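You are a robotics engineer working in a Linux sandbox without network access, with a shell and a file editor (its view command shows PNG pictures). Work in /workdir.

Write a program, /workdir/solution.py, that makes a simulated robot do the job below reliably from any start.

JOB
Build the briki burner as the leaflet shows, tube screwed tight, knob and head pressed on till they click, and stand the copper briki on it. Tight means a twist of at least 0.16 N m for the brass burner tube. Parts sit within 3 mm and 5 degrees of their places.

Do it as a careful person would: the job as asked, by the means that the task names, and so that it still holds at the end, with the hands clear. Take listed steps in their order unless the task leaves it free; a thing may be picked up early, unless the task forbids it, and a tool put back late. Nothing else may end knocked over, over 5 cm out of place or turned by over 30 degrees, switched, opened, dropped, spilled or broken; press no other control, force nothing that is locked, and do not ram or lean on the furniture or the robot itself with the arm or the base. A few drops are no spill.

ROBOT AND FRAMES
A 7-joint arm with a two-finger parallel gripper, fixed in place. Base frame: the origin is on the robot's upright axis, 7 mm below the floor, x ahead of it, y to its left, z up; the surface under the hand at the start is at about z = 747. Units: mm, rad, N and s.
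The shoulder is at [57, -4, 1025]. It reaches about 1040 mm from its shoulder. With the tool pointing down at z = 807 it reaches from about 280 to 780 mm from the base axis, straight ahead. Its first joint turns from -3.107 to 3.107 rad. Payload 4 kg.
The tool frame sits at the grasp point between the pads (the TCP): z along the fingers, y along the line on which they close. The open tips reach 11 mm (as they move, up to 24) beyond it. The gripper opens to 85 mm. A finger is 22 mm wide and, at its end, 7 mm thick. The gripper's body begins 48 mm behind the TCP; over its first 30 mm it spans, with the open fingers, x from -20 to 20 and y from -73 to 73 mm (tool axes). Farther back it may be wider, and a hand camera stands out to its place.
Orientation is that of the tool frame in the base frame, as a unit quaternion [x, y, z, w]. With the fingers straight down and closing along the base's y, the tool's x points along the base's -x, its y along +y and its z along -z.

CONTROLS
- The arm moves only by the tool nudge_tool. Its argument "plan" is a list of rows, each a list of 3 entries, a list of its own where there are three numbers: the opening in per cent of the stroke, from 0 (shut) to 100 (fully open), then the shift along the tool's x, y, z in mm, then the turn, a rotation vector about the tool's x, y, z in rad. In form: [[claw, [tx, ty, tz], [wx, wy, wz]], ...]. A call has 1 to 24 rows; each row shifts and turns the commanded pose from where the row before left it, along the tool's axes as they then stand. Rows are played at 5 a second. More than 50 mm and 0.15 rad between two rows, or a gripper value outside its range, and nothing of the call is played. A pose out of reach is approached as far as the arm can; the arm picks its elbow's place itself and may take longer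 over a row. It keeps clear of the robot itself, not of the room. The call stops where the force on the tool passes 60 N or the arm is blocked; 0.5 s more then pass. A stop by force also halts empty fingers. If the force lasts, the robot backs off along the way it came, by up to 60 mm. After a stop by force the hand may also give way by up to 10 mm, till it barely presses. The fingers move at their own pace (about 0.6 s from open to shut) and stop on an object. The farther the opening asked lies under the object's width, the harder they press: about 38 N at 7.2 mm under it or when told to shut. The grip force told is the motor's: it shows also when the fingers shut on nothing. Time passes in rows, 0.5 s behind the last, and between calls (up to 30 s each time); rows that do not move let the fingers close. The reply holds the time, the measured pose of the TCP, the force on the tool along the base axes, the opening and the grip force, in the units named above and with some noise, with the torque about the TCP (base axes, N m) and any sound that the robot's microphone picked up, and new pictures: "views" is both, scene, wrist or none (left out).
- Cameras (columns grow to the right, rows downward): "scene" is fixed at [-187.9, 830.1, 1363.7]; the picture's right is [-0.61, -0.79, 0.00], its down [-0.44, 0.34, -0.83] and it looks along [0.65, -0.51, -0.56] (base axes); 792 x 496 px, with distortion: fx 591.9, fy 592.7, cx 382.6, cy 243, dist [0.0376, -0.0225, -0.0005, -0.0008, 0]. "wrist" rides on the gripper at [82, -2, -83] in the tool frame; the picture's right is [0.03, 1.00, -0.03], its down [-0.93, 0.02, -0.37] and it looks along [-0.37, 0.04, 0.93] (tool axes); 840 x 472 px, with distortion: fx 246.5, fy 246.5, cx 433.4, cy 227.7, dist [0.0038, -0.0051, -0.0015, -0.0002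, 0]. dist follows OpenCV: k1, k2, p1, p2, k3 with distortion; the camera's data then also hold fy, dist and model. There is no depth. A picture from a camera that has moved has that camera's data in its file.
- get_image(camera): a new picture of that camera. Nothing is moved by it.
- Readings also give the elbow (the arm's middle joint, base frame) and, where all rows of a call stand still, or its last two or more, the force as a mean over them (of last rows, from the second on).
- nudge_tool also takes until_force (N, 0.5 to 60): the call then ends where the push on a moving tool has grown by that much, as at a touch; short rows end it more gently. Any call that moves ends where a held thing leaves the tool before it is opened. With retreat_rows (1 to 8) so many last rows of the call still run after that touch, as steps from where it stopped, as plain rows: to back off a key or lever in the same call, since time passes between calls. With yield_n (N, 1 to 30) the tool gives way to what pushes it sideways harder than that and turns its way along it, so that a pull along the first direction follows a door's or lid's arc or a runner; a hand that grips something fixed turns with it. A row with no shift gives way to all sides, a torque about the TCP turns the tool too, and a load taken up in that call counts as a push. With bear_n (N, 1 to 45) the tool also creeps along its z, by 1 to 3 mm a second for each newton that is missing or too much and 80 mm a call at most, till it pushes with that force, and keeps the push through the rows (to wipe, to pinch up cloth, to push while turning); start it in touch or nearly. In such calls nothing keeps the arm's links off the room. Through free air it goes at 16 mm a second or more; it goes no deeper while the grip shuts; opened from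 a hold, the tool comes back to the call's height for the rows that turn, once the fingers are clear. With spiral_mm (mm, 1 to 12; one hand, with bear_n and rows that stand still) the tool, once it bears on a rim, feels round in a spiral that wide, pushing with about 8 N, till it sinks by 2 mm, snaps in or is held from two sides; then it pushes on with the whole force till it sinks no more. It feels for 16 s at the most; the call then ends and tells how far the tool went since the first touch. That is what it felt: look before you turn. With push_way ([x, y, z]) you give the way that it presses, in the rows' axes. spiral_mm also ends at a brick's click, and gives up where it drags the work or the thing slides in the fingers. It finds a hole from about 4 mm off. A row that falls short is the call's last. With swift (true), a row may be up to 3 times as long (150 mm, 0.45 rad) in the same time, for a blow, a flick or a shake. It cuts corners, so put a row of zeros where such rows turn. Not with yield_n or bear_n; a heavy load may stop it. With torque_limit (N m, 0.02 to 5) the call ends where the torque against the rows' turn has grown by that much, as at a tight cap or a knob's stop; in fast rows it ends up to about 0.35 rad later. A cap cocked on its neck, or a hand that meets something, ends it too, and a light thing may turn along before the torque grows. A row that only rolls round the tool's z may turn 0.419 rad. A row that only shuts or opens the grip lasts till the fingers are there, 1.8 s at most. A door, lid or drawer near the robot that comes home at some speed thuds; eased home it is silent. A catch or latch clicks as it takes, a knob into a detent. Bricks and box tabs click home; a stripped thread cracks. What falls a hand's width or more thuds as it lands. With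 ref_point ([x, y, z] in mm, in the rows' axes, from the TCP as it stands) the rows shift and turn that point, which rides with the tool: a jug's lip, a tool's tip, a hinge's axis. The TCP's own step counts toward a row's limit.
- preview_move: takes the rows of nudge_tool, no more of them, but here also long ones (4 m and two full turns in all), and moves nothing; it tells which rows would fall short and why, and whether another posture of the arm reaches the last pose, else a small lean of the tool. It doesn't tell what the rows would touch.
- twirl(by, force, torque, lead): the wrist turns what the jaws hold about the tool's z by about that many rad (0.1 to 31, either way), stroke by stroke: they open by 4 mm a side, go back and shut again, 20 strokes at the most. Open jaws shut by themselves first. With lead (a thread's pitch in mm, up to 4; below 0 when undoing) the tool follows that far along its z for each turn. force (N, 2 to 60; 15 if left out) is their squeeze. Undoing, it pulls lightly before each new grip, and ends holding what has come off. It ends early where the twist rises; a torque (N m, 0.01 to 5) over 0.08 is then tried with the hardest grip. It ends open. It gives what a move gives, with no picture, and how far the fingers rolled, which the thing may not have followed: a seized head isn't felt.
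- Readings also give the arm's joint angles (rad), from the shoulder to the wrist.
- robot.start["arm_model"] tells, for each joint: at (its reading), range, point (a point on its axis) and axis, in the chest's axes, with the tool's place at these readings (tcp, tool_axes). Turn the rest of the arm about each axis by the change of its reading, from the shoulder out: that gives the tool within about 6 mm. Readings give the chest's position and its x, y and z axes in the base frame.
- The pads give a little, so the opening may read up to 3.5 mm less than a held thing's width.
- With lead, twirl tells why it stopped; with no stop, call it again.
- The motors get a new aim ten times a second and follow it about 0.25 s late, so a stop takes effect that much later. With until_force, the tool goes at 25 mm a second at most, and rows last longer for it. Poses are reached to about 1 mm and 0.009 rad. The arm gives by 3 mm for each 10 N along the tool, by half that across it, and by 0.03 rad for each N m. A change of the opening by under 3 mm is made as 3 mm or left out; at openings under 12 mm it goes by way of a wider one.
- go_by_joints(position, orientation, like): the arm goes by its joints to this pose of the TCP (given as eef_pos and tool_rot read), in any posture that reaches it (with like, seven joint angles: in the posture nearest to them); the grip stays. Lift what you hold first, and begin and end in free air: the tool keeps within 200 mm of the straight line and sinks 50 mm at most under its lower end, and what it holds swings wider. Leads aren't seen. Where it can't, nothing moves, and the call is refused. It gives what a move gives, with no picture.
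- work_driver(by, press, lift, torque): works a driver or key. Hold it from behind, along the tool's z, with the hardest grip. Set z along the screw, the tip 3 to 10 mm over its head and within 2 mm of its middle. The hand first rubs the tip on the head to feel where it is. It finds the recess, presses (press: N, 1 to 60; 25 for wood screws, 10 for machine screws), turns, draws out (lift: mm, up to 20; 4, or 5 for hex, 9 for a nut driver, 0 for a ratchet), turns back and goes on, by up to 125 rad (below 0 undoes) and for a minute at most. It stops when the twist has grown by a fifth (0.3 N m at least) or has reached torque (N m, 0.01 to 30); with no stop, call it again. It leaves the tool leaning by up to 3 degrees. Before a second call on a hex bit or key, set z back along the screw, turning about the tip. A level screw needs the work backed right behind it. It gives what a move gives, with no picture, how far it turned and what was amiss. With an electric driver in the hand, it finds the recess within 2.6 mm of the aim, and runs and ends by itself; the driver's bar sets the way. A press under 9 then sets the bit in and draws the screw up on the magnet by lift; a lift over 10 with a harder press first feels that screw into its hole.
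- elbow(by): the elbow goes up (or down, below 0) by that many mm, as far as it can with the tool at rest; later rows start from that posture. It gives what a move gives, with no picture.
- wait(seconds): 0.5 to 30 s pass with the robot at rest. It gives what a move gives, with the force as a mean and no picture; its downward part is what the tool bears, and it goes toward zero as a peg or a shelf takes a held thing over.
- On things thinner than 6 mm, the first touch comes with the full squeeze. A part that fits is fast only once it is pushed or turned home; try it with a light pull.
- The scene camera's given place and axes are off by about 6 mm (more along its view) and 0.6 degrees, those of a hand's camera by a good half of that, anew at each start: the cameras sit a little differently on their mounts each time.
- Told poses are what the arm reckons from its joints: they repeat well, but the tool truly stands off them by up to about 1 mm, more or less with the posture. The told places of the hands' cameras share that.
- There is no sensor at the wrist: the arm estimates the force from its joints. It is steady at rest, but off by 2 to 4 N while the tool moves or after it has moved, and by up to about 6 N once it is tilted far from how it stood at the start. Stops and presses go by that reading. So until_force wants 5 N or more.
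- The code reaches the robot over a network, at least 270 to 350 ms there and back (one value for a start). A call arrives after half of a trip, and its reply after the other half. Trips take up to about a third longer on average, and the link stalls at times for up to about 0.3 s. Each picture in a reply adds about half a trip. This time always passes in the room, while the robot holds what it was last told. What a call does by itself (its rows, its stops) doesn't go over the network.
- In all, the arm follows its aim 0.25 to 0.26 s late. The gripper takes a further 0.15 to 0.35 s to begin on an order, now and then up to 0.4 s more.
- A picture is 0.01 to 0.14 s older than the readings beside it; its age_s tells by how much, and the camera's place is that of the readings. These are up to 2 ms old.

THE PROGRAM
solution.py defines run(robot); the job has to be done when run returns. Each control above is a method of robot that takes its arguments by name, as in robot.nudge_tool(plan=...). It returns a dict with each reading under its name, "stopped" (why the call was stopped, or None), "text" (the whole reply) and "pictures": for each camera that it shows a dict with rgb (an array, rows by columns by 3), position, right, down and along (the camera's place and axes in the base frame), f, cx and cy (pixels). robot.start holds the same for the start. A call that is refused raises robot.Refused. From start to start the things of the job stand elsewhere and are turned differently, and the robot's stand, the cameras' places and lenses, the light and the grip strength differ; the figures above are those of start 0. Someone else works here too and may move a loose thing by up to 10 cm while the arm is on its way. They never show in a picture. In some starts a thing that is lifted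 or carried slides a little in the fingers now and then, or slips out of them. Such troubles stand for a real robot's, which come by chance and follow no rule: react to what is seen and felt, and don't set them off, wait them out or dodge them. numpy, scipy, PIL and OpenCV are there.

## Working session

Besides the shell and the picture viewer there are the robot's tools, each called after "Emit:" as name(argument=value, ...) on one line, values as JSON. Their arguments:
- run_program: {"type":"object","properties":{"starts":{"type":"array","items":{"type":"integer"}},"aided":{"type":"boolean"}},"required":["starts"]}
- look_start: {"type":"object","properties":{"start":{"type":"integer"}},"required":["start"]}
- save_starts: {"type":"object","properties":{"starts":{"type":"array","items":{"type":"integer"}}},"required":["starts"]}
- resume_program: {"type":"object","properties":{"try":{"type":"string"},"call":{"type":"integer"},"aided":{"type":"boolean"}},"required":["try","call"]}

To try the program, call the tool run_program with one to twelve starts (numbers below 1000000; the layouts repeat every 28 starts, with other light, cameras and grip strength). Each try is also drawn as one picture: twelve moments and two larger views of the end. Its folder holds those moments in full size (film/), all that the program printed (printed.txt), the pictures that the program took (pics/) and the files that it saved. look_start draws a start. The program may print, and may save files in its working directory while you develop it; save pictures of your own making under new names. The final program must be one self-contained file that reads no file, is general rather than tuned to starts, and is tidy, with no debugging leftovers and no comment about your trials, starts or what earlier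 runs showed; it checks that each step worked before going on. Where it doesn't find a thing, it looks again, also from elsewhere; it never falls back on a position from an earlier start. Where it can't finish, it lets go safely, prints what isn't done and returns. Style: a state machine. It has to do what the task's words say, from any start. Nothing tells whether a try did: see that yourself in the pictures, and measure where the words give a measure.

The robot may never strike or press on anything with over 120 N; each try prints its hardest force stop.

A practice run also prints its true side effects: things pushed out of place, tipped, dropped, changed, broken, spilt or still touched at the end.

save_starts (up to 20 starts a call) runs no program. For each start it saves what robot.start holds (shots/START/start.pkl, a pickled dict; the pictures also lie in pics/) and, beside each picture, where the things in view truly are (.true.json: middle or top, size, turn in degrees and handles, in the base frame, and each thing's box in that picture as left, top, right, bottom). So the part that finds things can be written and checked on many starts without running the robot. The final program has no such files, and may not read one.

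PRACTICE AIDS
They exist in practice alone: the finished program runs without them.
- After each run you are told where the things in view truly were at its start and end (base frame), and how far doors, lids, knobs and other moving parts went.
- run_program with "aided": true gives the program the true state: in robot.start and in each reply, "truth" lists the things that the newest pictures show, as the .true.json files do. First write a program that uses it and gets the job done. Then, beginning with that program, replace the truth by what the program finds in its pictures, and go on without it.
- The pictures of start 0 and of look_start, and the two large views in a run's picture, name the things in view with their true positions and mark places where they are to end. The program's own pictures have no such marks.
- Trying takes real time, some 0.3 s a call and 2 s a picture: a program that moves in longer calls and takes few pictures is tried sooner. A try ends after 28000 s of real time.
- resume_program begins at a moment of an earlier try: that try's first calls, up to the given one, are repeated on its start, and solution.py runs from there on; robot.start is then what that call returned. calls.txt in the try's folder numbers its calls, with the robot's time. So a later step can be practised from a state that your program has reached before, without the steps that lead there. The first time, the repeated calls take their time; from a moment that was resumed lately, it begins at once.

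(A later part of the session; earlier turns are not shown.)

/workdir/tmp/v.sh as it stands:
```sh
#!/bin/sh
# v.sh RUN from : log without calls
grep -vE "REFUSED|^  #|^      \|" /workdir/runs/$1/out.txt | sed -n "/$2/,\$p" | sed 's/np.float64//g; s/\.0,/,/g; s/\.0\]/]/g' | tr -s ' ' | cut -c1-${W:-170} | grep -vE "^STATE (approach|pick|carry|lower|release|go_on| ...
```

```bash
cd /workdir; cat src/i_job.py
```

```text
# ---------------------------------------------------------------- choosing a grasp and a target

# Where each part's foot ends up in the tank's frame, and how much higher it first meets its seat.
SEATS = {"knob": (Pose(STEM), STEM_TOP - STEM[2]),
         "tube": (Pose(BOSS_TOP * Z), STUD_TOP - BOSS_TOP),
         "shield": (Pose((BOSS_TOP + TUBE_SHOULDER) * Z), TUBE_LENGTH - TUBE_SHOULDER),
         "head": (Pose((BOSS_TOP + TUBE_SHOULDER + 2.8) * Z), TUBE_LENGTH - TUBE_SHOULDER - 2.8),
         "support": (Pose(SOCKET_FLOOR * Z), SOCKET_TOP - SOCKET_FLOOR),
         "briki": (Pose((SOCKET_FLOOR + SUPPORT_LENGTH) * Z, SOCKETS[0].R), 0.0)}
DRAWN_BACK = Pose(-22 * Z)


class Target:
    """A place for a part, and how high above it the part meets its seat."""

    def __init__(self, carrier, pose, entry=0.0):
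        self.place, self.carrier, self.entry = (carrier, pose), carrier, entry


class Planner:
    """Works out how to take one part and where to put it. Targets come as (cost, target), the cheapest first."""

    def __init__(self, hand, part):
        self.hand, self.bench, self.kinematics = hand, hand.bench, hand.kinematics
        self.part, self.kind = part, kind_of(part)
        self.found, self.shunned, self.stops = None, [], {}

    def room(self):
        return self.hand.room(self.part, *(["shield", "tube"] if self.kind == "head" else []))

    def seats(self):
        """Targets that have the part in its place on the burner."""
        bench = self.bench
        seat, entry = SEATS[self.kind]
        if self.kind == "support":
            poses = [bench.sized(socket @ seat) for socket in SOCKETS]
            options = [(0, pose) for pose in poses if bench.is_vacant("tank", pose, self.part)]
        else:
            yaws = sorted(np.radians(np.arange(-180, 180, 15)), key=abs)
            weight = 2.0 if self.kind == "briki" else 0.0
            options = [(weight * np.sqrt(abs(yaw)), bench.sized(seat) @ Pose(R=about_z(yaw))) for yaw in yaws]
        return [(cost, Target("tank", pose, bench.scale * entry)) for cost, pose in options]

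    def stands(self):
        """Targets that have the part upright, to be taken anew."""
        bench = self.bench
        if self.kind == "support":
            return [(0, Target("block", pose, bench.scale * (BLOCK_TOP - SLOT_FLOOR)))
                    for ways in bench.slots(0) for pose in ways if bench.is_vacant("block", pose, None)]
        return [(cost, Target(None, Pose(spot, about_z(yaw)))) for cost, spot in self.hand.free_spots(self.part)
                for yaw in np.radians(np.arange(0, 360, 20))]

    def laid(self, rests):
        """Targets that have the part resting on a free spot in one of these ways, but not pointing outward."""
        middle, options = self.bench.shape(self.part).probes.mean(0), []
        yaws = np.outer((1.9, 2.4, 1.5, 2.9, 1.0), (1, -1)).ravel()
        for (cost, spot), rest, yaw in itertools.product(self.hand.free_spots(self.part), rests, yaws):
            pose = Pose(spot, about_z(self.kinematics.outward(spot) + yaw - bearing(rest.axis))) @ rest
            options.append((cost, Target(None, pose + (spot - pose(middle)) * [1, 1, 0])))
        return options

    def beds(self):
        """Targets that have the part lying, to be taken anew from another side."""
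        rests = BEDS.get(self.kind, RESTS[self.kind])
        return self.laid([self.bench.sized(rest) for rest in rests if abs(rest.axis[2]) < 0.5])

    def clearings(self):
        """Targets that have the part tilted as it was found, but within easy reach and with more room round it."""
        corners = self.bench.shape(self.part).corners
        return self.laid([Pose(-(corners @ self.found.R[2]).min() * Z, self.found.R)])

    def stages(self):
        """Where the part can be taken, the best first: a method that lists targets, and how slanted a grasp may be."""
        return [(self.seats, {"tube": 0.01, "head": 0.3}.get(self.kind, 0.7)), (self.stands, 1.2),
                (self.beds, np.pi), (self.clearings, np.pi)]

    def awkwardness(self, target):
        """A cost for a stop on the way from which the part is hard to take on to the next stage."""
        pose = self.bench.pose_at(*target.place)
        key = (*pose.p.round(), 0 if is_round(self.kind, pose) else pose.R.round(2).tobytes())
        if target.carrier != "tank" and key not in self.stops:
            targets, greatest_slant = self.stages()[int(pose.tilt > 1)]
            usual = 1 + pose.tilt
            self.stops[key] = np.clip(self.best_grasp(pose, targets(), greatest_slant, usual)[0] - usual, 0, 10)
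        return self.stops.get(key, 0.0)

    def best_target(self, targets, hold, width, room):
        def hardship(target):
            tool = self.bench.pose_at(*target.place) @ hold.inverse()
            cost = room.hardship([tool, tool @ DRAWN_BACK, tool + (target.entry + 25) * Z], min(STROKE, width + 6))
            return cost if cost == np.inf else cost + self.awkwardness(target)

        return cheapest(targets, hardship)

    def best_grasp(self, pose, targets, greatest_slant, enough=0.0):
        """The cost of taking the part from a pose to one of the targets, and the grasp for it."""
        bench, room, shape = self.bench, self.room(), self.bench.shape(self.part)
        onward = {}

        def hardship(grasp):
            tool = pose @ grasp.tool
            cost = room.hardship([tool, tool + 45 * Z], grasp.opening)
            if cost == np.inf:
                return cost
            balls = hand_balls(round(grasp.opening))
            for rise in range(0, 45, 7):
                if (shape.distance(grasp.tool(balls[:, :3]) + rise * pose.R[2]) - balls[:, 3]).min() < 0.5:
                    return np.inf
            alike = (*grasp.tool.R[2].round(2), grasp.tool.p[2] // 4) if self.kind in ROUND else grasp
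            if alike not in onward:
                hold = rolled(self.kind, grasp.tool.inverse(), Z)
                onward[alike] = self.best_target(targets, hold, grasp.width, room)[0]
            return cost + onward[alike] + sum(norm(turn_of(tool.R.T @ other)) < 0.5 for other in self.shunned)

        lowest = pose(shape.corners)[:, 2].min()
        grasps = grasps_of(self.kind, pose, bench.scale, bench.table if lowest < bench.table + 15 else lowest + 1.5)
        return cheapest([(grasp.cost, grasp) for grasp in grasps if grasp.slant <= greatest_slant], hardship, enough)

    def way(self):
        """A grasp, and the method that lists its targets: the seat if it can be reached, else a stop on the way."""
        self.found, self.stops = self.bench.pose(self.part), {}
        for targets, greatest_slant in self.stages():
            cost, grasp = self.best_grasp(self.found, targets(), greatest_slant)
            dbg('grasp', targets.__name__, '%.2f' % cost, grasp and '%.2f' % grasp.slant)
            if cost < np.inf:
                return grasp, targets
        raise Setback("there is no way to take it")


# ---------------------------------------------------------------- the job

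STEPS = ["knob", "tube", "shield", "head", *SUPPORTS, "briki"]
PROPS = ("tank", "block", "briki")  # what a fallen part may lean on or hide behind
SEATED = 0.1  # N m: the twist that tells that the tube has run down its thread
TIGHT = 0.2  # N m: the twist that the job asks for, and a margin
THREAD = 24.0  # rad from the thread's start to its end
PATIENCE = 30


class Job:
    """The state machine. Each state is a method that returns the next state."""

    def __init__(self, robot):
        self.bench = Bench()
        self.hand = Hand(robot, self.bench)
        self.arm, self.kinematics = self.hand.arm, self.hand.kinematics
        self.todo = list(STEPS)
        self.planner = Planner(self.hand, self.todo[0])
        self.survey_offsets, self.props = itertools.cycle((0, 12, -12)), itertools.cycle(PROPS)
        self.allowances = itertools.chain((0.55, 0.6, 0.7), itertools.repeat(0.8))  # shares of the tolerance
        self.overview = self.grasp = self.targets = self.target = None
        self.is_measured = self.is_fast = False
        self.tries = self.misses = self.screwed = 0

    def run(self):
        state = self.survey
        while state:
            dbg('STATE', state.__name__, self.part)
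            try:
                state = state()
            except Setback as setback:
                print(f"{self.part}: {setback}")
                self.tries += 1
                state = self.recover if self.tries < PATIENCE else self.give_up

    @property
    def part(self):
        return self.planner.part

    @property
    def kind(self):
        return self.planner.kind

    @property
    def goal(self):
        """The part's pose at its target."""
        return self.bench.pose_at(*self.target.place)

    @property
    def height(self):
        """How far the part in the hand is above its target."""
        return self.hand.carried().p[2] - self.goal.p[2]

    def is_at_seat(self, point, within):
        """Whether the part is bound for the burner, and a point is so near the upright through its seat."""
        return self.target and self.target.carrier == "tank" and norm((point - self.goal.p)[:2]) < within

    # ------------------------------------------------------------ getting to know the bench

    def survey(self):
        self.overview = self.hand.survey(next(self.survey_offsets))
        return self.take_stock if self.is_measured else self.measure

    def measure(self):
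        """Looks at the tank from all round and touches the table, for the scale, the camera's mount and the height."""
        bench, hand = self.bench, self.hand
        tank = bench.spot_drum(self.overview, bench.centre, SEARCH_REACH, rise=20, sizes=(0.93, 1, 1.07))
        if tank is None:
            raise Setback("the tank was not found")
        bench.put("tank", tank)
        bench.clutter = Clutter(self.overview, bench.centre, [])
        top, aside = tank.p + 70 * Z, heading(self.kinematics.outward(tank.p) + TAU / 4)
        views = [hand.look_at(top + shift * aside, distance, turn_by, slant) for shift, distance, turn_by, slant
                 in ((0, 270, 0, 0.3), (80, 190, 0, 0.5), (0, 190, 2, 0), (-80, 180, 0, 0), (0, 190, -2, 0))]
        tank, scale = calibrate(views, tank, bench.scale, 30)
        bench.centre[2] = tank.p[2]
        bench.centre[2] = hand.touch_table()
        tank, scale = calibrate(views, Pose(bench.below(tank.p)), scale, 0)
        bench.rescale(scale)
        bench.put("tank", tank)
        self.is_measured = True
        return self.take_stock

    def take_stock(self):
        """Finds the parts that are still to be fitted; everything else is clutter."""
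        bench, views = self.bench, self.overview
        for name in self.todo:
            bench.places.pop(name, None)
        if self.tries:
            bench.spot("tank", views, bench.centre, SEARCH_REACH)
        if bench.spot("block", views, bench.centre, SEARCH_REACH):
            bench.spot_supports([name for name in SUPPORTS if name in self.todo], views)
        for name in reversed(self.todo):
            if name not in bench.places:
                may_be_upset = self.tries and kind_of(name) == self.kind
                bench.spot(name, views, bench.centre, SEARCH_REACH, may_be_upset=may_be_upset)
        for name, prop in itertools.product(self.todo, PROPS):
            if name not in bench.places and prop in bench.places:
                bench.spot_propped(name, views, bench.middle(prop))
        earlier = bench.clutter.heights if bench.first_views else 0
        bench.clutter = Clutter(views, bench.centre, bench.solids(bench.places), earlier)
        if not bench.first_views and all(name in bench.places for name in STEPS):
            bench.first_views, bench.first_solids = views, bench.solids(bench.places)
        return self.choose

    # ------------------------------------------------------------ fitting a part

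    def choose(self):
        """Plans how to take the part. A fallen support waits till the others have left the block."""
        self.tries += 1
        if self.tries > PATIENCE:
            return self.give_up
        if self.kind == "support" and self.part not in self.bench.riders("tank") + self.bench.riders("block"):
            self.planner.part = next(iter(self.bench.riders("block")), self.part)
        if self.part not in self.bench.places:
            raise Setback("it was not found")
        if self.kind in (*PRESSED, "tube") and self.is_at_seat(self.bench.pose(self.part).p, 4):
            return self.check
        self.grasp, self.targets = self.planner.way()
        return self.approach

    def approach(self):
        """Comes down over the part and measures it twice on the way."""
        self.arm.grip(self.grasp.opening)
        for go, rise in ((self.hand.travel, 110), (self.arm.move, 45)):
            go(self.kinematics.raised(self.bench.pose(self.part) @ self.grasp.tool, rise))
            if not self.hand.sight(self.part):
                self.planner.shunned += [self.arm.pose.R] * (self.tries > 2)
                raise Setback("it is no longer where it was seen")
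        return self.pick

    def close_on(self, pose):
        """Feels its way down to the part at this pose and shuts the fingers. A grasp that fails is shunned."""
        arm, tool = self.arm, pose @ self.grasp.tool
        self.planner.shunned.append(tool.R)
        arm.move(tool + 35 * Z)
        if arm.feel(tool, 10) and arm.pose.p[2] > tool.p[2] + 2.5:
            raise Setback("the fingers met something on the way down")
        arm.grip(0)
        if abs(arm.width - self.grasp.width) > 4.5:
            arm.grip(max(self.grasp.opening, arm.width + 8))
            raise Setback("the fingers did not close on it")
        self.planner.shunned.pop()

    def pick(self):
        hand, arm = self.hand, self.arm
        self.close_on(self.bench.pose(self.part))
        hand.take(self.part, self.grasp)
        self.target, self.misses, self.screwed = None, 0, 0
        self.is_fast = arm.clicked = False
        arm.rise(45)
        return self.carry

    def carry(self):
        """Takes the part over its target, above everything that may have been moved meanwhile."""
        bench, hand, planner = self.bench, self.hand, self.planner
        self.target = planner.best_target(self.targets(), hand.hold, self.arm.width, planner.room())[1]
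        if self.target is None:
            raise Setback("there is no way to put it there")
        rise = max(bench.top(*bench.places) + 20 - self.goal.p[2], self.target.entry + 25)
        hand.travel(self.kinematics.raised(self.goal @ hand.hold.inverse(), rise))
        if self.target.carrier and not hand.sight(self.target.carrier):
            raise Setback(f"the {self.target.carrier} is no longer where it was seen")
        return self.lower

    def lower(self):
        """Lowers the part till it touches; where it has met the rim of its seat, feels round for the way in."""
        hand, arm, target = self.hand, self.arm, self.target
        above = self.goal @ hand.hold.inverse() + (target.entry + 20) * Z
        is_far = norm(above.p - arm.pose.p) > 20
        is_early = arm.feel(above, 9, 5)
        if target.carrier and is_far and not hand.sight(target.carrier):
            raise Setback(f"the {target.carrier} is no longer where it was seen")
        tool = self.goal @ hand.hold.inverse()
        if not is_early:
            arm.feel(tool + (target.entry + 14) * Z)
        for _ in range(2):
            if self.height > target.entry + 2:
                arm.feel(tool + -8 * Z)
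        dbg('height %.1f entry %.1f' % (self.height, target.entry), truth_of=hand)
        if target.entry and self.height + hand.slide > target.entry - 1.5 and not arm.clicked:
            arm.bear(12, spiral_mm=3 + 3 * self.misses)
            dbg('height %.1f' % self.height, truth_of=hand)
            if self.height > target.entry - 1.5 and "sank" not in str(arm.reply["stopped"]) and not arm.clicked:
                self.misses += 2 * (self.height > target.entry + 15)
                raise Setback("it did not go into its seat")
        if target.carrier == "tank" and self.kind == "tube":
            return self.screw
        if target.carrier == "tank" and self.kind in PRESSED:
            arm.push(12)
            dbg('pushed %.1f' % self.height, arm.clicked)
            self.is_fast = arm.clicked and self.height < 1
        return self.release

    def release(self):
        """Lets go, draws the fingers back, and rises."""
        arm = self.arm
        arm.grip(self.grasp.width + 6)
        self.hand.leave(self.target.place)
        if self.grasp.slant > 0.7:
            arm.move(arm.aim @ DRAWN_BACK, 12)
        arm.rise(50)
        if self.target.carrier == "tank":
            return self.check
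        return self.find if self.target.carrier or self.goal.tilt > 1 else self.choose

    def screw(self):
        """Turns the tube down on its stud till it is tight. If it binds early it is cocked, and is undone again."""
        hand, arm = self.hand, self.arm
        if not hand.load:
            arm.grip(self.grasp.opening)
            hand.travel(self.goal @ self.grasp.tool + 55 * Z)
            self.close_on(self.goal + 3 * Z)
        arm.bear(10)
        hand.leave(self.target.place)
        for _ in range(3):
            angle, twist = arm.twirl(20, SEATED)
            self.screwed += angle
            if twist:
                twist = self.tighten()
                break
        print(f"tube: turned by {self.screwed:.0f} rad, to a twist of {twist:.2f} N m")
        self.is_fast = twist > TIGHT and self.screwed > THREAD / 2
        if twist > TIGHT and not self.is_fast:
            self.screwed = max(0, self.screwed + arm.twirl(-self.screwed - 2)[0])
        arm.grip(self.grasp.opening)
        arm.rise(50)
        hand.find("tank")
        return self.check

    def tighten(self):
        """Gives the seated tube a short last turn, and tells the twist.

        If the pads or the tank slip, takes the tube by its knurl and presses the tank onto the table.
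        """
        arm, width = self.arm, 2 * KNURL_RADIUS * self.bench.scale
        twist = arm.twirl(0.45)[1]
        if twist > TIGHT:
            return twist
        arm.grip(width + 9)
        arm.feel(arm.pose + (self.goal.p[2] + 9 * self.bench.scale + tip_reach(width) - arm.pose.p[2]) * Z, 8)
        return arm.wrench()

    def press(self):
        """Pushes the part home with the shut finger tips."""
        bench, hand, arm = self.bench, self.hand, self.arm
        top = self.goal.p + bench.shape(self.part).corners[:, 2].max() * Z
        tool = hand.pressing([(0, top)], self.planner.room())
        arm.grip(0)
        hand.travel(tool + 35 * Z)
        arm.feel(tool + -6 * Z)
        arm.push(50)
        dbg('pressed', arm.pose.p[2] - tool.p[2], arm.clicked)
        self.is_fast = arm.clicked or abs(arm.pose.p[2] - tool.p[2]) < 1.2
        arm.rise(50)
        return self.check

    def check(self):
        """Looks whether the part sits in its place, and sees to what is still amiss."""
        bench = self.bench
        bench.places[self.part] = self.target.place
        seen = self.hand.confirm(self.part)
        if seen is None:
            self.hand.find("tank")
            bench.put(self.part, Pose(bench.below(self.goal.p)))
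            raise Setback("it is not in its place")
        off = seen.p - self.goal.p
        dbg('check', off, self.is_fast)
        if self.kind in PRESSED:
            remedy = None if self.is_fast else self.press
        elif self.kind == "tube":
            remedy = None if self.is_fast else self.screw
        elif self.kind == "briki":
            share = max(norm(off) / 3, abs(wrap(seen.yaw - self.goal.yaw)) / np.radians(5))
            remedy = None if share < next(self.allowances) else self.choose
        else:
            remedy = None if off[2] < self.target.entry / 2 else self.choose
        if remedy is None:
            return self.go_on
        bench.put(self.part, seen, "tank")
        self.tries += 1
        return remedy if self.tries < PATIENCE else self.give_up

    def go_on(self):
        print(f"{self.part}: {'clicked home' if self.arm.clicked else 'in its place'}")
        self.bench.places[self.part] = self.target.place
        self.todo.remove(self.part)
        if not self.todo:
            return self.finish
        self.planner, self.target, self.tries = Planner(self.hand, self.todo[0]), None, 0
        return self.centre if self.part == "briki" else self.choose

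    def centre(self):
        """Measures the tank once more, since the briki in the hand will hide it."""
        self.bench.centre_tank(list(itertools.islice(self.hand.looks_round("tank"), 3)))
        return self.choose

    # ------------------------------------------------------------ setbacks and the end

    def recover(self):
        """Backs off, and goes on from what the fingers tell."""
        bench, hand, arm = self.bench, self.hand, self.arm
        if hand.load:
            with contextlib.suppress(Setback):
                arm.grip(0)
        if hand.load and arm.width < self.grasp.width / 2:
            where = (arm.last_holding + arm.pose.p) / 2
            hand.leave(self.target.place if self.is_at_seat(where, 20) else (None, Pose(bench.below(where))))
        arm.rise(np.clip(bench.table + 300 - arm.pose.p[2], 0, 50))
        if not self.is_measured:
            return self.survey
        if not hand.load:
            return self.find
        self.misses += 1
        if self.target and self.target.carrier and not hand.find(self.target.carrier) or self.misses > 2:
            self.targets = self.planner.stands if self.targets == self.planner.seats else self.planner.beds
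            self.misses = 0
        return self.carry

    def find(self):
        """Looks for the part round its last place, or round a thing that may hide it; then all over the bench."""
        bench, hand = self.bench, self.hand
        if self.part not in bench.places:
            prop = next(name for name in self.props if name in bench.places)
            bench.put(self.part, Pose(bench.below(bench.middle(prop))))
        elif self.tries % 6 == 0:
            return self.survey
        if bench.carrier(self.part) == "tank":
            hand.find("tank")
            return self.check
        if bench.carrier(self.part) != "block":
            return self.choose if hand.find(self.part) else self.survey
        if not hand.find("block"):
            return self.survey
        bench.spot_supports(bench.riders("block"), list(itertools.islice(hand.looks_round("block"), 2)))
        return self.choose

    def give_up(self):
        """Puts down what the hand holds."""
        hand, arm = self.hand, self.arm
        if hand.load:
            self.targets = self.planner.stands
            with contextlib.suppress(Setback):
                self.carry()
            with contextlib.suppress(Setback):
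                arm.feel(Pose(self.bench.below(arm.pose.p), arm.pose.R))
                arm.grip(self.grasp.opening)
        return self.finish

    def finish(self):
        with contextlib.suppress(Setback):
            self.arm.rise(np.clip(self.bench.table + 400 - self.arm.pose.p[2], 0, 60))
        print(f"Not done: {', '.join(self.todo)}." if self.todo else "The burner is built and the briki stands on it.")


def run(robot):
    Job(robot).run()
```

```bash
cd /workdir; tmp/v.sh 056_start163 "STATE choose support 3" | head -80; echo ------; tmp/v.sh 056_start158 "STATE choose tube" | head -70
```

```text
grasp seats inf None
grasp stands 0.24 0.00
sight block [-0.01 -0.22 0. -0. ] q 1.00 in 0.98 shown 0.95 ERR [ 0.5 -0.3 0. ] -179.9 tilt 0
sight block [-0.01 0.23 0. -0. ] q 1.00 in 0.98 shown 0.95 ERR [ 0.4 -0.1 0. ] -179.9 tilt 0
 TRUE support 3 [ 3.33 0.76 35.87] tilt 3 vs 0 w 6.4
sight block [-0. 0. 0. -0.] q 0.96 in 0.94 shown 1.00 ERR [-0.5 -0.1 0. ] 179.6 tilt 0
 TRUE support 3 [ 1.62 1.25 35.31] tilt 5 vs 0 w 6.4
sight block [0.51 0.26 0. 0. ] q 1.00 in 0.93 shown 0.93 ERR [0. 0.2 0. ] 179.7 tilt 0
height 54.7 entry 20.6
 TRUE support 3 [ 2. 1.98 35.37] tilt 5 vs 0 w 6.4
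height 53.7
 TRUE support 3 [ 2.83 -0.02 34.53] tilt 3 vs 1 w 6.4
PRINT support 3: it did not go into its seat
 TRUE support 3 [ 3.3 -0.07 34.41] tilt 14 vs 17 w 6.4
spot block [([707, 204, 742], 0, 0.75), ([707, 204, 742], 0, 0.75), ([707, 204, 742], 0, 0.72)] ERR [-0.2 -0.3 0. ] -0.4 tilt 0
 TRUE support 3 [ 3.68 0.21 33.89] tilt 3 vs 0 w 6.4
spot block [([707, 204, 742], 0, 0.69), ([707, 204, 742], 0, 0.69), ([707, 204, 742], 0, 0.68)] ERR [-0.3 -0. 0. ] -0.3 tilt 0
PRINT support 3: there is no way to put it there
PRINT support 3: there is no way to put it there
PRINT support 3: there is no way to put it there
PRINT support 3: there is no way to put it there
PRINT support 3: there is no way to put it there
PRINT support 3: there is no way to put it there
PRINT support 3: there is no way to put it there
PRINT support 3: there is no way to put it there
PRINT support 3: there is no way to put it there
PRINT support 3: there is no way to put it there
PRINT support 3: there is no way to put it there
PRINT support 3: there is no way to put it there
PRINT support 3: there is no way to put it there
PRINT support 3: there is no way to put it there
PRINT support 3: there is no way to put it there
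PRINT support 3: there is no way to put it there
PRINT support 3: there is no way to put it there
PRINT support 3: there is no way to put it there
PRINT support 3: there is no way to put it there
PRINT support 3: there is no way to put it there
PRINT support 3: there is no way to put it there
PRINT support 3: there is no way to put it there
PRINT support 3: there is no way to put it there
PRINT support 3: there is no way to put it there
PRINT support 3: there is no way to put it there
PRINT support 3: there is no way to put it there
PRINT support 3: there is no way to put it there
PRINT support 3: there is no way to put it there
STATE give_up support 3
 TRUE support 3 [ 3.12 -0.17 34.45] tilt 3 vs 0 w 6.4
sight block [ 0.1 0.19 0. -0. ] q 0.96 in 0.94 shown 1.00 ERR [-0.2 0.2 0. ] -0.4 tilt 0
STATE finish support 3
PRINT Not done: support 3, briki.
------
grasp seats inf None
grasp stands 1.43 1.18
sight tube [0.96 0.85 0. 0. ] q 0.74 in 0.98 shown 1.00 ERR [0.5 1.4 0.2] -0.3 tilt 98
sight tube [-0.24 -0.44 0. -0. ] q 0.84 in 0.98 shown 1.00 ERR [0.2 1. 0.2] -0.5 tilt 98
height -0.1 entry 0.0
 TRUE tube [-0.81 0.46 0.06] tilt 0 vs 0 w 22.3
grasp seats 0.19 0.00
sight tube [ 0.64 -0.86 0. 0. ] q 0.71 in 0.98 shown 1.00 ERR [0.1 0.5 0.8] 0.0 tilt 0
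sight tube [0.48 0.04 0. 0. ] q 0.71 in 0.98 shown 1.00 ERR [0.6 0.5 0.8] 0.0 tilt 0
 TRUE tube [ 0.29 -0.98 0.35] tilt 0 vs 0 w 22.3
slide -0.3 0.51
tank [0.15 0.14 0. 0. ] q 1.00 n 89 shown 0.74 ERR [-0.2 -0.5 0. ] 0.2 tilt 0
 TRUE tube [-0.93 0.06 0.14] tilt 0 vs 0 w 22.3
slide -0.1 0.43
tank [0.2 0.07 0. 0. ] q 1.00 n 109 shown 0.75 ERR [ 0. -0.4 0. ] 0.2 tilt 0
height 8.1 entry 12.3
 TRUE tube [0.29 0.02 1.04] tilt 0 vs 0 w 22.3
STATE screw tube
PRINT tube: it is no longer between the fingers
STATE find tube
spot drum (array([424.63, 432.02, 737.16]), (0.4951016339140083))
tank [0. 0. 0. 0.] q 0.00 n 0 shown 0.00 ERR [-0.4 0. 0. ] -14.8 tilt 0
drum [0. 0. 0. 0.] q 0.00 n 0 in 0.00
tank [0. 0. 0. 0.] q 0.00 n 0 shown 0.00 ERR [-0.4 0. 0. ] -68.0 tilt 0
drum [0. 0. 0. 0.] q 0.00 n 0 in 0.00
spot drum (array([424.99, 431.77, 737.16]), (0.5098639461850719))
tank [-0.39 0.09 0. 0.08] q 0.41 n 105 shown 1.00 ERR [-0.4 -0.1 0. ] -9.9 tilt 0
tank [-0.41 0.21 0. 0.01] q 1.00 n 105 shown 1.00 ERR [-0.4 -0. 0. ] 0.2 tilt 0
STATE check tube
seated tube [ 0.36 -0.37 6.16 0. ] q 0.72 in 0.96 shown 1.00 1 ERR [-0.1 -0.4 0.1] 0.0 tilt 0
check [ 0.36 -0.37 6.16] False
STATE screw tube
PRINT tube: turned by 21 rad, to a twist of 0.25 N m
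spot drum (array([425.41, 432.1 , 737.16]), (0.6382996919954586))
tank [-0.34 -0.08 0. 0. ] q 1.00 n 118 shown 1.00 ERR [0.1 0. 0. ] 0.3 tilt 0
tank [-0.34 -0.08 0. 0.01] q 1.00 n 118 shown 1.00 ERR [0.1 0. 0. ] 0.3 tilt 0
STATE check tube
seated tube [0.18 0.06 4.1 0. ] q 1.00 in 0.98 shown 1.00 1 ERR [0.3 0.1 4.1] 0.0 tilt 0
check [0.18 0.06 4.1 ] True
PRINT tube: in its place
grasp seats 0.46 0.00
sight shield [0.99 0.37 0. 0. ] q 0.95 in 0.94 shown 1.00 ERR [ 0.9 -0.4 0.7] 0.0 tilt 0
sight shield [0.14 0.08 0. 0. ] q 0.94 in 0.83 shown 1.00 ERR [ 1.1 -0.3 0.7] 0.0 tilt 0
 TRUE shield [-0.21 -0.22 0.85] tilt 0 vs 0 w 81.5
tank [-0.37 0.06 0. -0. ] q 1.00 n 96 shown 0.73 ERR [-0.3 0.1 0. ] 0.3 tilt 0
height -0.4 entry 14.8
 TRUE shield [-0.02 -0.1 1.05] tilt 0 vs 0 w 81.5
STATE check shield
seated shield [1.09 0.53 0.52 0. ] q 0.96 in 0.91 shown 1.00 1 ERR [0.8 0.6 1.9] 0.0 tilt 0
check [1.09 0.53 0.52] False
PRINT shield: in its place
grasp seats 0.01 0.00
sight head [0.63 0.34 0. 0. ] q 0.93 in 0.94 shown 1.00 ERR [ 0.2 -0.3 0.4] 0.0 tilt 0
sight head [0.05 0.11 0. 0. ] q 0.96 in 0.96 shown 1.00 ERR [ 0.3 -0.2 0.4] 0.0 tilt 0
 TRUE head [-0.11 -0.03 0.68] tilt 0 vs 0 w 36.4
tank [0.11 0.19 0. 0. ] q 1.00 n 89 shown 0.73 ERR [-0.2 0.3 0. ] 0.3 tilt 0
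height 0.1 entry 12.0
 TRUE head [-0.39 0.73 0.98] tilt 2 vs 0 w 36.4
pushed -0.2 True
STATE check head
seated head [-0.37 -0.68 -1.26 0. ] q 0.81 in 0.96 shown 1.00 1 ERR [-0.6 -0.4 -0.3] 0.0 tilt 0
check [-0.37 -0.68 -1.26] True
PRINT head: clicked home
grasp seats 1.30 0.00
sight block [ 0.34 -0.07 0. 0. ] q 1.00 in 0.97 shown 0.78 ERR [ 0.8 -0.1 0.3] -179.9 tilt 0
sight block [ 0. -0.27 0. -0. ] q 0.95 in 0.97 shown 0.79 ERR [ 0.8 -0.4 0.3] 180.0 tilt 0
 TRUE support 1 [-0.06 -0. -0.27] tilt 0 vs 0 w 6.5
tank [-0.23 0.01 0. -0. ] q 1.00 n 48 shown 0.57 ERR [-0.4 0.3 0. ] 0.2 tilt 0
 TRUE support 1 [-0.49 0.27 -1.07] tilt 0 vs 0 w 6.5
tank [-0.02 -0.13 0. 0. ] q 1.00 n 40 shown 0.40 ERR [-0.4 0.1 0. ] 0.3 tilt 0
```

```bash
cd /workdir; cat src/h_hand.py src/g_grasp.py
```

```text
# ---------------------------------------------------------------- going about and looking

def aimed(target, yaw, slant, distance):
    """The tool's pose that has the hand camera looking at target."""
    R = fingers_down(yaw) @ about_y(slant)
    return Pose(target - R @ (CAMERA_IN_TOOL + distance * about_y(-0.3)[:, 2]), R)


class Hand:
    """Takes the hand about the bench clear of everything, and keeps the bench's places up to date."""

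    SURVEY = ((38, 520), (10, 520), (12, 720), (36, 720), (60, 720), (66, 520))

    def __init__(self, robot, bench):
        self.robot, self.bench = robot, bench
        self.arm = Arm(robot)
        self.kinematics = self.arm.kinematics
        self.load = None
        self.hold = None
        self.slide = 0.0

    def room(self, *without):
        return Room(self.bench, self.kinematics, without)

    def carried(self):
        return self.arm.pose @ self.hold

    def take(self, name, grasp):
        """Notes that a thing is in the fingers, which have centred it between them."""
        hold = self.arm.pose.inverse() @ self.bench.pose(name)
        self.load, self.hold, self.slide = name, rolled(name, hold + -hold(grasp.tool.p)[1] * Y, Z), 0.0
        del self.bench.places[name]

    def leave(self, place):
        """Notes that what was in the fingers is now at a place."""
        if self.load:
            self.bench.places[self.load] = place
        self.load = None

    def screens(self):
        return self.bench.shape(self.load).at(self.carried()) if self.load else []

    def look(self):
        picture = self.robot.get_image(camera="wrist")["pictures"]["wrist"]
        dbg(truth_of=self)
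        return View(picture, self.bench.mount, self.arm.pose, self.arm.width)

    def travel(self, goal):
        """Goes to the goal: straight if it is near, else up, across by the joints, and down."""
        arm, kinematics, room = self.arm, self.kinematics, self.room()
        load = self.hold(self.bench.shape(self.load).skin[::4]) if self.load else np.zeros((1, 3))

        def is_clear(poses, margin):
            return all(min(room.clearance(pose, arm.width), room.gap(pose(load)),
                           pose(load)[:, 2].min() - room.table) > margin for pose in poses)

        def can_swing(first, last, margin):
            way = np.linspace(first, last, int(abs((last - first) * [6, 6, 3, 4, 3, 3, 1]).max() / 0.15) + 2)
            return kinematics.leeway(last) > -0.1 and is_clear((kinematics.chain(q)[2] for q in way), margin)

        here = arm.aim
        twist = turn_of(here.R.T @ goal.R)
        line = [Pose(here.p + t * (goal.p - here.p), here.R @ turn(t * twist)) for t in np.linspace(0.1, 1, 10)]
        posture = kinematics.nearest(goal, arm.joints)
        if (norm(twist) < 0.4 and abs(posture - arm.joints).max() < 0.7 and posture[5] * arm.joints[5] > 0
                and kinematics.leeway(posture) >= 0 and is_clear(line, 10)):
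            arm.move(goal)
            return
        for height in min(here.p[2], goal.p[2]) + np.arange(0, 400, 20):
            start, end = (kinematics.raised(pose, max(0, height - pose.p[2])) for pose in (here, goal))
            last = kinematics.nearest(end, kinematics.solve(goal))
            if not can_swing(kinematics.nearest(start, arm.joints), last, 18):
                continue
            arm.move(start)
            if not can_swing(arm.joints, last, 12):
                continue
            try:
                for q in kinematics.legs(arm.joints, last)[:-1]:
                    arm.swing(kinematics.chain(q)[2], q)
                arm.swing(end, last)
            except Refusal:
                here = arm.aim
                continue
            arm.move(goal)
            return
        raise Setback("there is no clear way for the hand")

    def free_spots(self, name):
        """(cost, spot) for some bare places within easy reach; near a thing and far from the table's edge is best."""
        bench, clutter, room = self.bench, self.bench.clutter, self.room(name)
        near = bench.below(self.carried().p if self.load else bench.pose(name).p)
        options = []
        for radius, angle in itertools.product(range(420, 730, 30), np.radians(np.arange(5, 70, 3))):
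            spot = bench.below(self.kinematics.shoulder + radius * heading(angle))
            gap, cell = room.gap([spot + 25 * Z], 50), clutter.cell(spot)
            if gap > 0 and clutter.elbow_room[cell] > 40:
                cost = norm(spot - near) / 400 + (room.AMPLE - gap) / 50 + ramp(clutter.to_edge[cell], 160, 40)
                options.append((cost, spot))
        apart = []
        for cost, spot in sorted(options, key=by_rating):
            if all(norm(spot - other) > 55 for _, other in apart):
                apart.append((cost, spot))
        return apart[:10]

    def pressing(self, points, room):
        """The best pose that has the shut finger tips on one of the (cost, point) options."""
        options = []
        for (cost, point), yaw, slant in itertools.product(points, np.arange(-3, 3.1, 0.5), (0, 0.15, 0.3)):
            R = fingers_down(self.arm.pose.yaw + yaw) @ about_y(slant)
            tip = [-9 * (slant > 0), 0, tip_reach(0)]
            options.append((cost + 0.1 * abs(yaw) + 8 * slant, Pose(point - R @ tip, R)))
        pose = cheapest(sorted(options, key=by_rating),
                        lambda pose: room.hardship([pose + 4 * Z, pose + 35 * Z], 0))[1]
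        if pose is None:
            raise Setback("there is no room for the fingers")
        return pose

    def touch_table(self):
        """The height of the table, by feel."""
        arm = self.arm
        touch = self.pressing(self.free_spots("tank"), self.room())
        arm.grip(0)
        self.travel(touch + 20 * Z)
        if not arm.feel(touch + -12 * Z, 6) or abs(arm.pose.p[2] - touch.p[2]) > 7:
            raise Setback("the table was not felt where it was seen")
        height = arm.pose.p[2] - touch.p[2] + self.bench.table
        arm.rise(40)
        return height

    def viewpoint(self, target, distance, turn_by=0.0, slant=0.3):
        """A free pose that looks at target about as asked."""
        room, yaw = self.room(), self.kinematics.outward(target) + turn_by
        changes = sorted(itertools.product((0, 0.4, -0.4, 0.8, -0.8), (0, 0.15, -0.15, 0.3, -0.3), (0, 40, 80, 160)),
                         key=lambda change: abs(np.array(change)) @ [1, 2, 0.01])
        for more_yaw, more_slant, farther in changes:
            pose = self.kinematics.raised(aimed(target, yaw + more_yaw, slant + more_slant, distance + farther), 0)
            if self.kinematics.slack(pose) >= 0 and room.clearance(pose, self.arm.width) > 22:
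                return pose
        raise Setback("there is no free place to look from")

    def look_at(self, target, distance, turn_by=0.0, slant=0.3):
        self.travel(self.viewpoint(target, distance, turn_by, slant))
        return self.look()

    def survey(self, offset=0):
        """Views of the whole bench from high above it."""
        arm, views = self.arm, []
        rise = self.bench.table + 330 - arm.pose.p[2]
        if rise > 10:
            arm.move(self.kinematics.raised(arm.pose, rise))
        for angle, radius in self.SURVEY:
            yaw = np.radians(angle + offset)
            target = self.bench.below(self.kinematics.shoulder + radius * heading(yaw))
            pose = aimed(target, yaw, 0.3 if radius < 600 else 0.45, 440)
            arm.swing(pose, self.kinematics.solve(pose))
            views.append(self.look())
        return views

    def looks_round(self, name):
        """Views of a thing's place from above, then from one side after another."""
        for distance, turn_by, slant in ((260, 0, 0.3), (280, 1.2, 0), (280, -1.2, 0), (400, 0, 0.5)):
            yield self.look_at(self.bench.middle(name), distance + (90 if self.load else 0), turn_by, slant)

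    def confirm(self, name):
        """The pose of a part on its seat, once the views together bear it out; None if they don't."""
        views = []
        for view in itertools.chain([self.look()], self.looks_round(name)):
            views.append(view)
            if len(views) > 2:
                self.bench.centre_tank(views)
            sureness, pose = self.bench.sight_seated(name, views)
            if sureness > (0.65, 0.6, 0.55, 0.55, 0.52)[len(views) - 1] and len(views) > 2 * (name == "briki"):
                return pose
        return None

    def find(self, name):
        """Looks for a thing round its last place till it is sure of it; tells whether it is there."""
        bench, views, centre = self.bench, [], self.bench.middle(name)
        for view in self.looks_round(name):
            views.append(view)
            sureness = bench.spot(name, views[-1:] if self.load else views, bench.middle(name), 200, self.screens())
            if sureness < 0.5 and bench.spot_propped(name, views, centre):
                return True
            if sureness > (0.9, 0.9, 0.5, 0.35)[len(nearest_views(views, bench.middle(name)))]:
                break
        return sureness > 0

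    def sight(self, name):
        """Measures a thing from where the hand is; tells whether it is still in its place."""
        view = self.look()
        if self.load == "tube":
            self.follow_slide(view)
        return self.bench.sight(name, view, self.screens())

    def follow_slide(self, view):
        """Notes how far the tube has slid down in the fingers."""
        pose, shape = self.carried(), self.bench.shapes["upright tube"]
        fits = [Fit([view], shape, level(pose + -slide * Z), (0.3, 0.3, 5, 0), 4) for slide in range(0, 41, 5)]
        sureness, seen = max(((fit.quality * fit.inside, fit.pose) for fit in fits), key=by_rating)
        dbg('slide %.1f %.2f' % (pose.p[2] - seen.p[2], sureness))
        if sureness > 0.42 and pose.p[2] - seen.p[2] > 2:
            self.hold = self.arm.pose.inverse() @ seen
            self.slide += pose.p[2] - seen.p[2]


# ---------------------------------------------------------------- grasps

class Grasp:
    """The pads' middle line runs through point along R's z, and the tips reach up to depth beyond it.

    point and R are in the frame of a part that stands at pose; the tips keep above the height floor.
    slope is the most that the line on which the fingers close may rise.
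    """

    def __init__(self, pose, floor, point, R, width, depth, least, play=18.0, cost=0.0, slope=0.3):
        self.width, self.opening = width, min(STROKE, width + play)
        self.slant = np.arccos(np.clip(-R[2, 2], -1, 1))
        down = -(pose.R @ R)[2]
        lowest = pose(point)[2] - 11 * abs(down[0]) - (self.opening / 2 + 7.5) * abs(down[1])
        reach = min(depth, (lowest - floor) / max(down[2], 0.1))
        self.is_sound = reach >= least and down[2] > 0.5 and abs(down[1]) < (0.7 if width < 15 else slope)
        self.tool = Pose(point + R[:, 2] * (reach - tip_reach(width)), R)
        self.cost = cost + 0.3 * self.slant + 1.5 * abs(down[1]) + 0.7 * np.arccos(np.clip(down[2], -1, 1))


def rough_grasps(kind, pose, scale, ground):
    """Ways to get hold of a round part that has rolled against something; they only serve to lay it down anew."""
    radius, _, length = scale * SHAPES[kind].corners.max(0)
    depth, found = min(9, 25 - radius), []
    for skew, lean, shift in itertools.product(np.arange(0, TAU, TAU / 16), np.arange(0, TAU, TAU / 36), (-8, 0, 8)):
        R = turn(skew * X) @ about_y(lean)
        width = 2 * radius * abs(np.cos(skew)) + length * abs(np.sin(skew))
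        cost = 1 + abs(shift) / 8 + 2 * abs(np.sin(2 * skew))
        found.append(Grasp(pose, ground + 1.5, length / 2 * Z + shift * R[:, 0], R, width, depth, depth - 5, 9, cost))
        found[-1].slant = np.pi
    return found


def grasps_of(kind, pose, scale, ground):
    """The ways to take a part that stands at pose on something of the height ground, the best first."""
    def turned(yaws, slants):
        return [fingers_down(yaw) @ about_y(slant) for yaw in np.radians(yaws) for slant in np.radians(slants)]

    all_round, any_slant, s = np.arange(0, 360, 15), np.arange(-180, 180, 7.5), scale
    if kind == "support":
        holds = (((1, 0, 73), 14, 0), ((-2, 0, 84), 14, 0.5), ((0, 0, 73), 2, 1), ((0, 0, 45), 2, 1.5),
                 ((0, 0, 20), 2, 2))
        width, least = SUPPORT_THICKNESS * s, 8 - 7 * pose.tilt
        found = [Grasp(pose, ground + 1.5, s * np.array(point), R, width, depth, least, 18, cost)
                 for R in turned((0, 180), any_slant) for point, depth, cost in holds]
        for R in turned((90, 270), any_slant):
            # One that lies flat is too thin for slanted pads, but for their lower corners.
            aside = 10 * np.sign((pose.R @ R)[2, 0].round(2)) * R[:, 0] * (abs(pose.R[2, 1]) > 0.9)
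            holds = (((0, 0, 68), 12.7, 9, 1), ((0, 0, 68), 12.7, 0.5, 1.5), ((-14.75, 0, 91), 42.2, 9, 2),
                     ((0, 0, 25), 12.7, 9, 2.5))
            found += [Grasp(pose, ground + 1, s * np.array(point) + aside, R, width * s, depth, 0, 14, cost)
                      for point, width, depth, cost in holds]
    elif kind == "briki" and pose.tilt < 1:
        found = [Grasp(pose, ground + 3, s * 77 * Z, R, 2 * BRIKI_RIM * s, 14, 8, 20, 0.5 * abs(R[1, 1]))
                 for R in turned(all_round, any_slant)]
    elif kind == "briki":
        found = [Grasp(pose, ground + 1.5, s * 20 * Z, R, 77.5 * s, depth, 3, cost=cost, slope=0.7)
                 for R in turned(any_slant, any_slant) for depth, cost in ((12, 0), (5, 0.5))]
        end_on = [about_z(roll) @ turn(side * X) for roll in np.radians(any_slant) for side in (TAU / 4, -TAU / 4)]
        found += [Grasp(pose, ground + 1.5, s * 39 * Z, R, s * BRIKI_HEIGHT, -12, -18, cost=2) for R in end_on]
    else:
        height, width, depth, least = {"knob": (12 * s, 27 * s, 7, 0), "head": (15.5 * s, 35.8 * s, 10, 3),
                                       "shield": (11 * s, 80.6 * s, 8, 0),
                                       "tube": (16 * s + 15.5, 21.2 * s, 9, -2)}[kind]
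        if pose.tilt > 3:
            height, width = 4 * s, width - 2.6 * s * (kind == "head")
        yaws = all_round if abs(pose.axis[2]) > 0.9 else np.add.outer((0, 180), np.arange(-16, 17, 4)).ravel()
        found = [Grasp(pose, ground + 1.5, height * Z, R, width, depth, least) for R in turned(yaws, any_slant)]
        found += rough_grasps(kind, pose, scale, ground) if abs(pose.axis[2]) < 0.9 else []
    return sorted((grasp for grasp in found if grasp.is_sound), key=lambda grasp: grasp.cost)


def cheapest(options, hardship, enough=0.0):
    """Of (cost, option) pairs in rising order, the one with the least cost plus hardship, or with little enough."""
    least, best = np.inf, None
    for cost, option in options:
        if least <= max(cost, enough):
            break
        total = cost + hardship(option)
        if total < least:
            least, best = total, option
    return least, best
```

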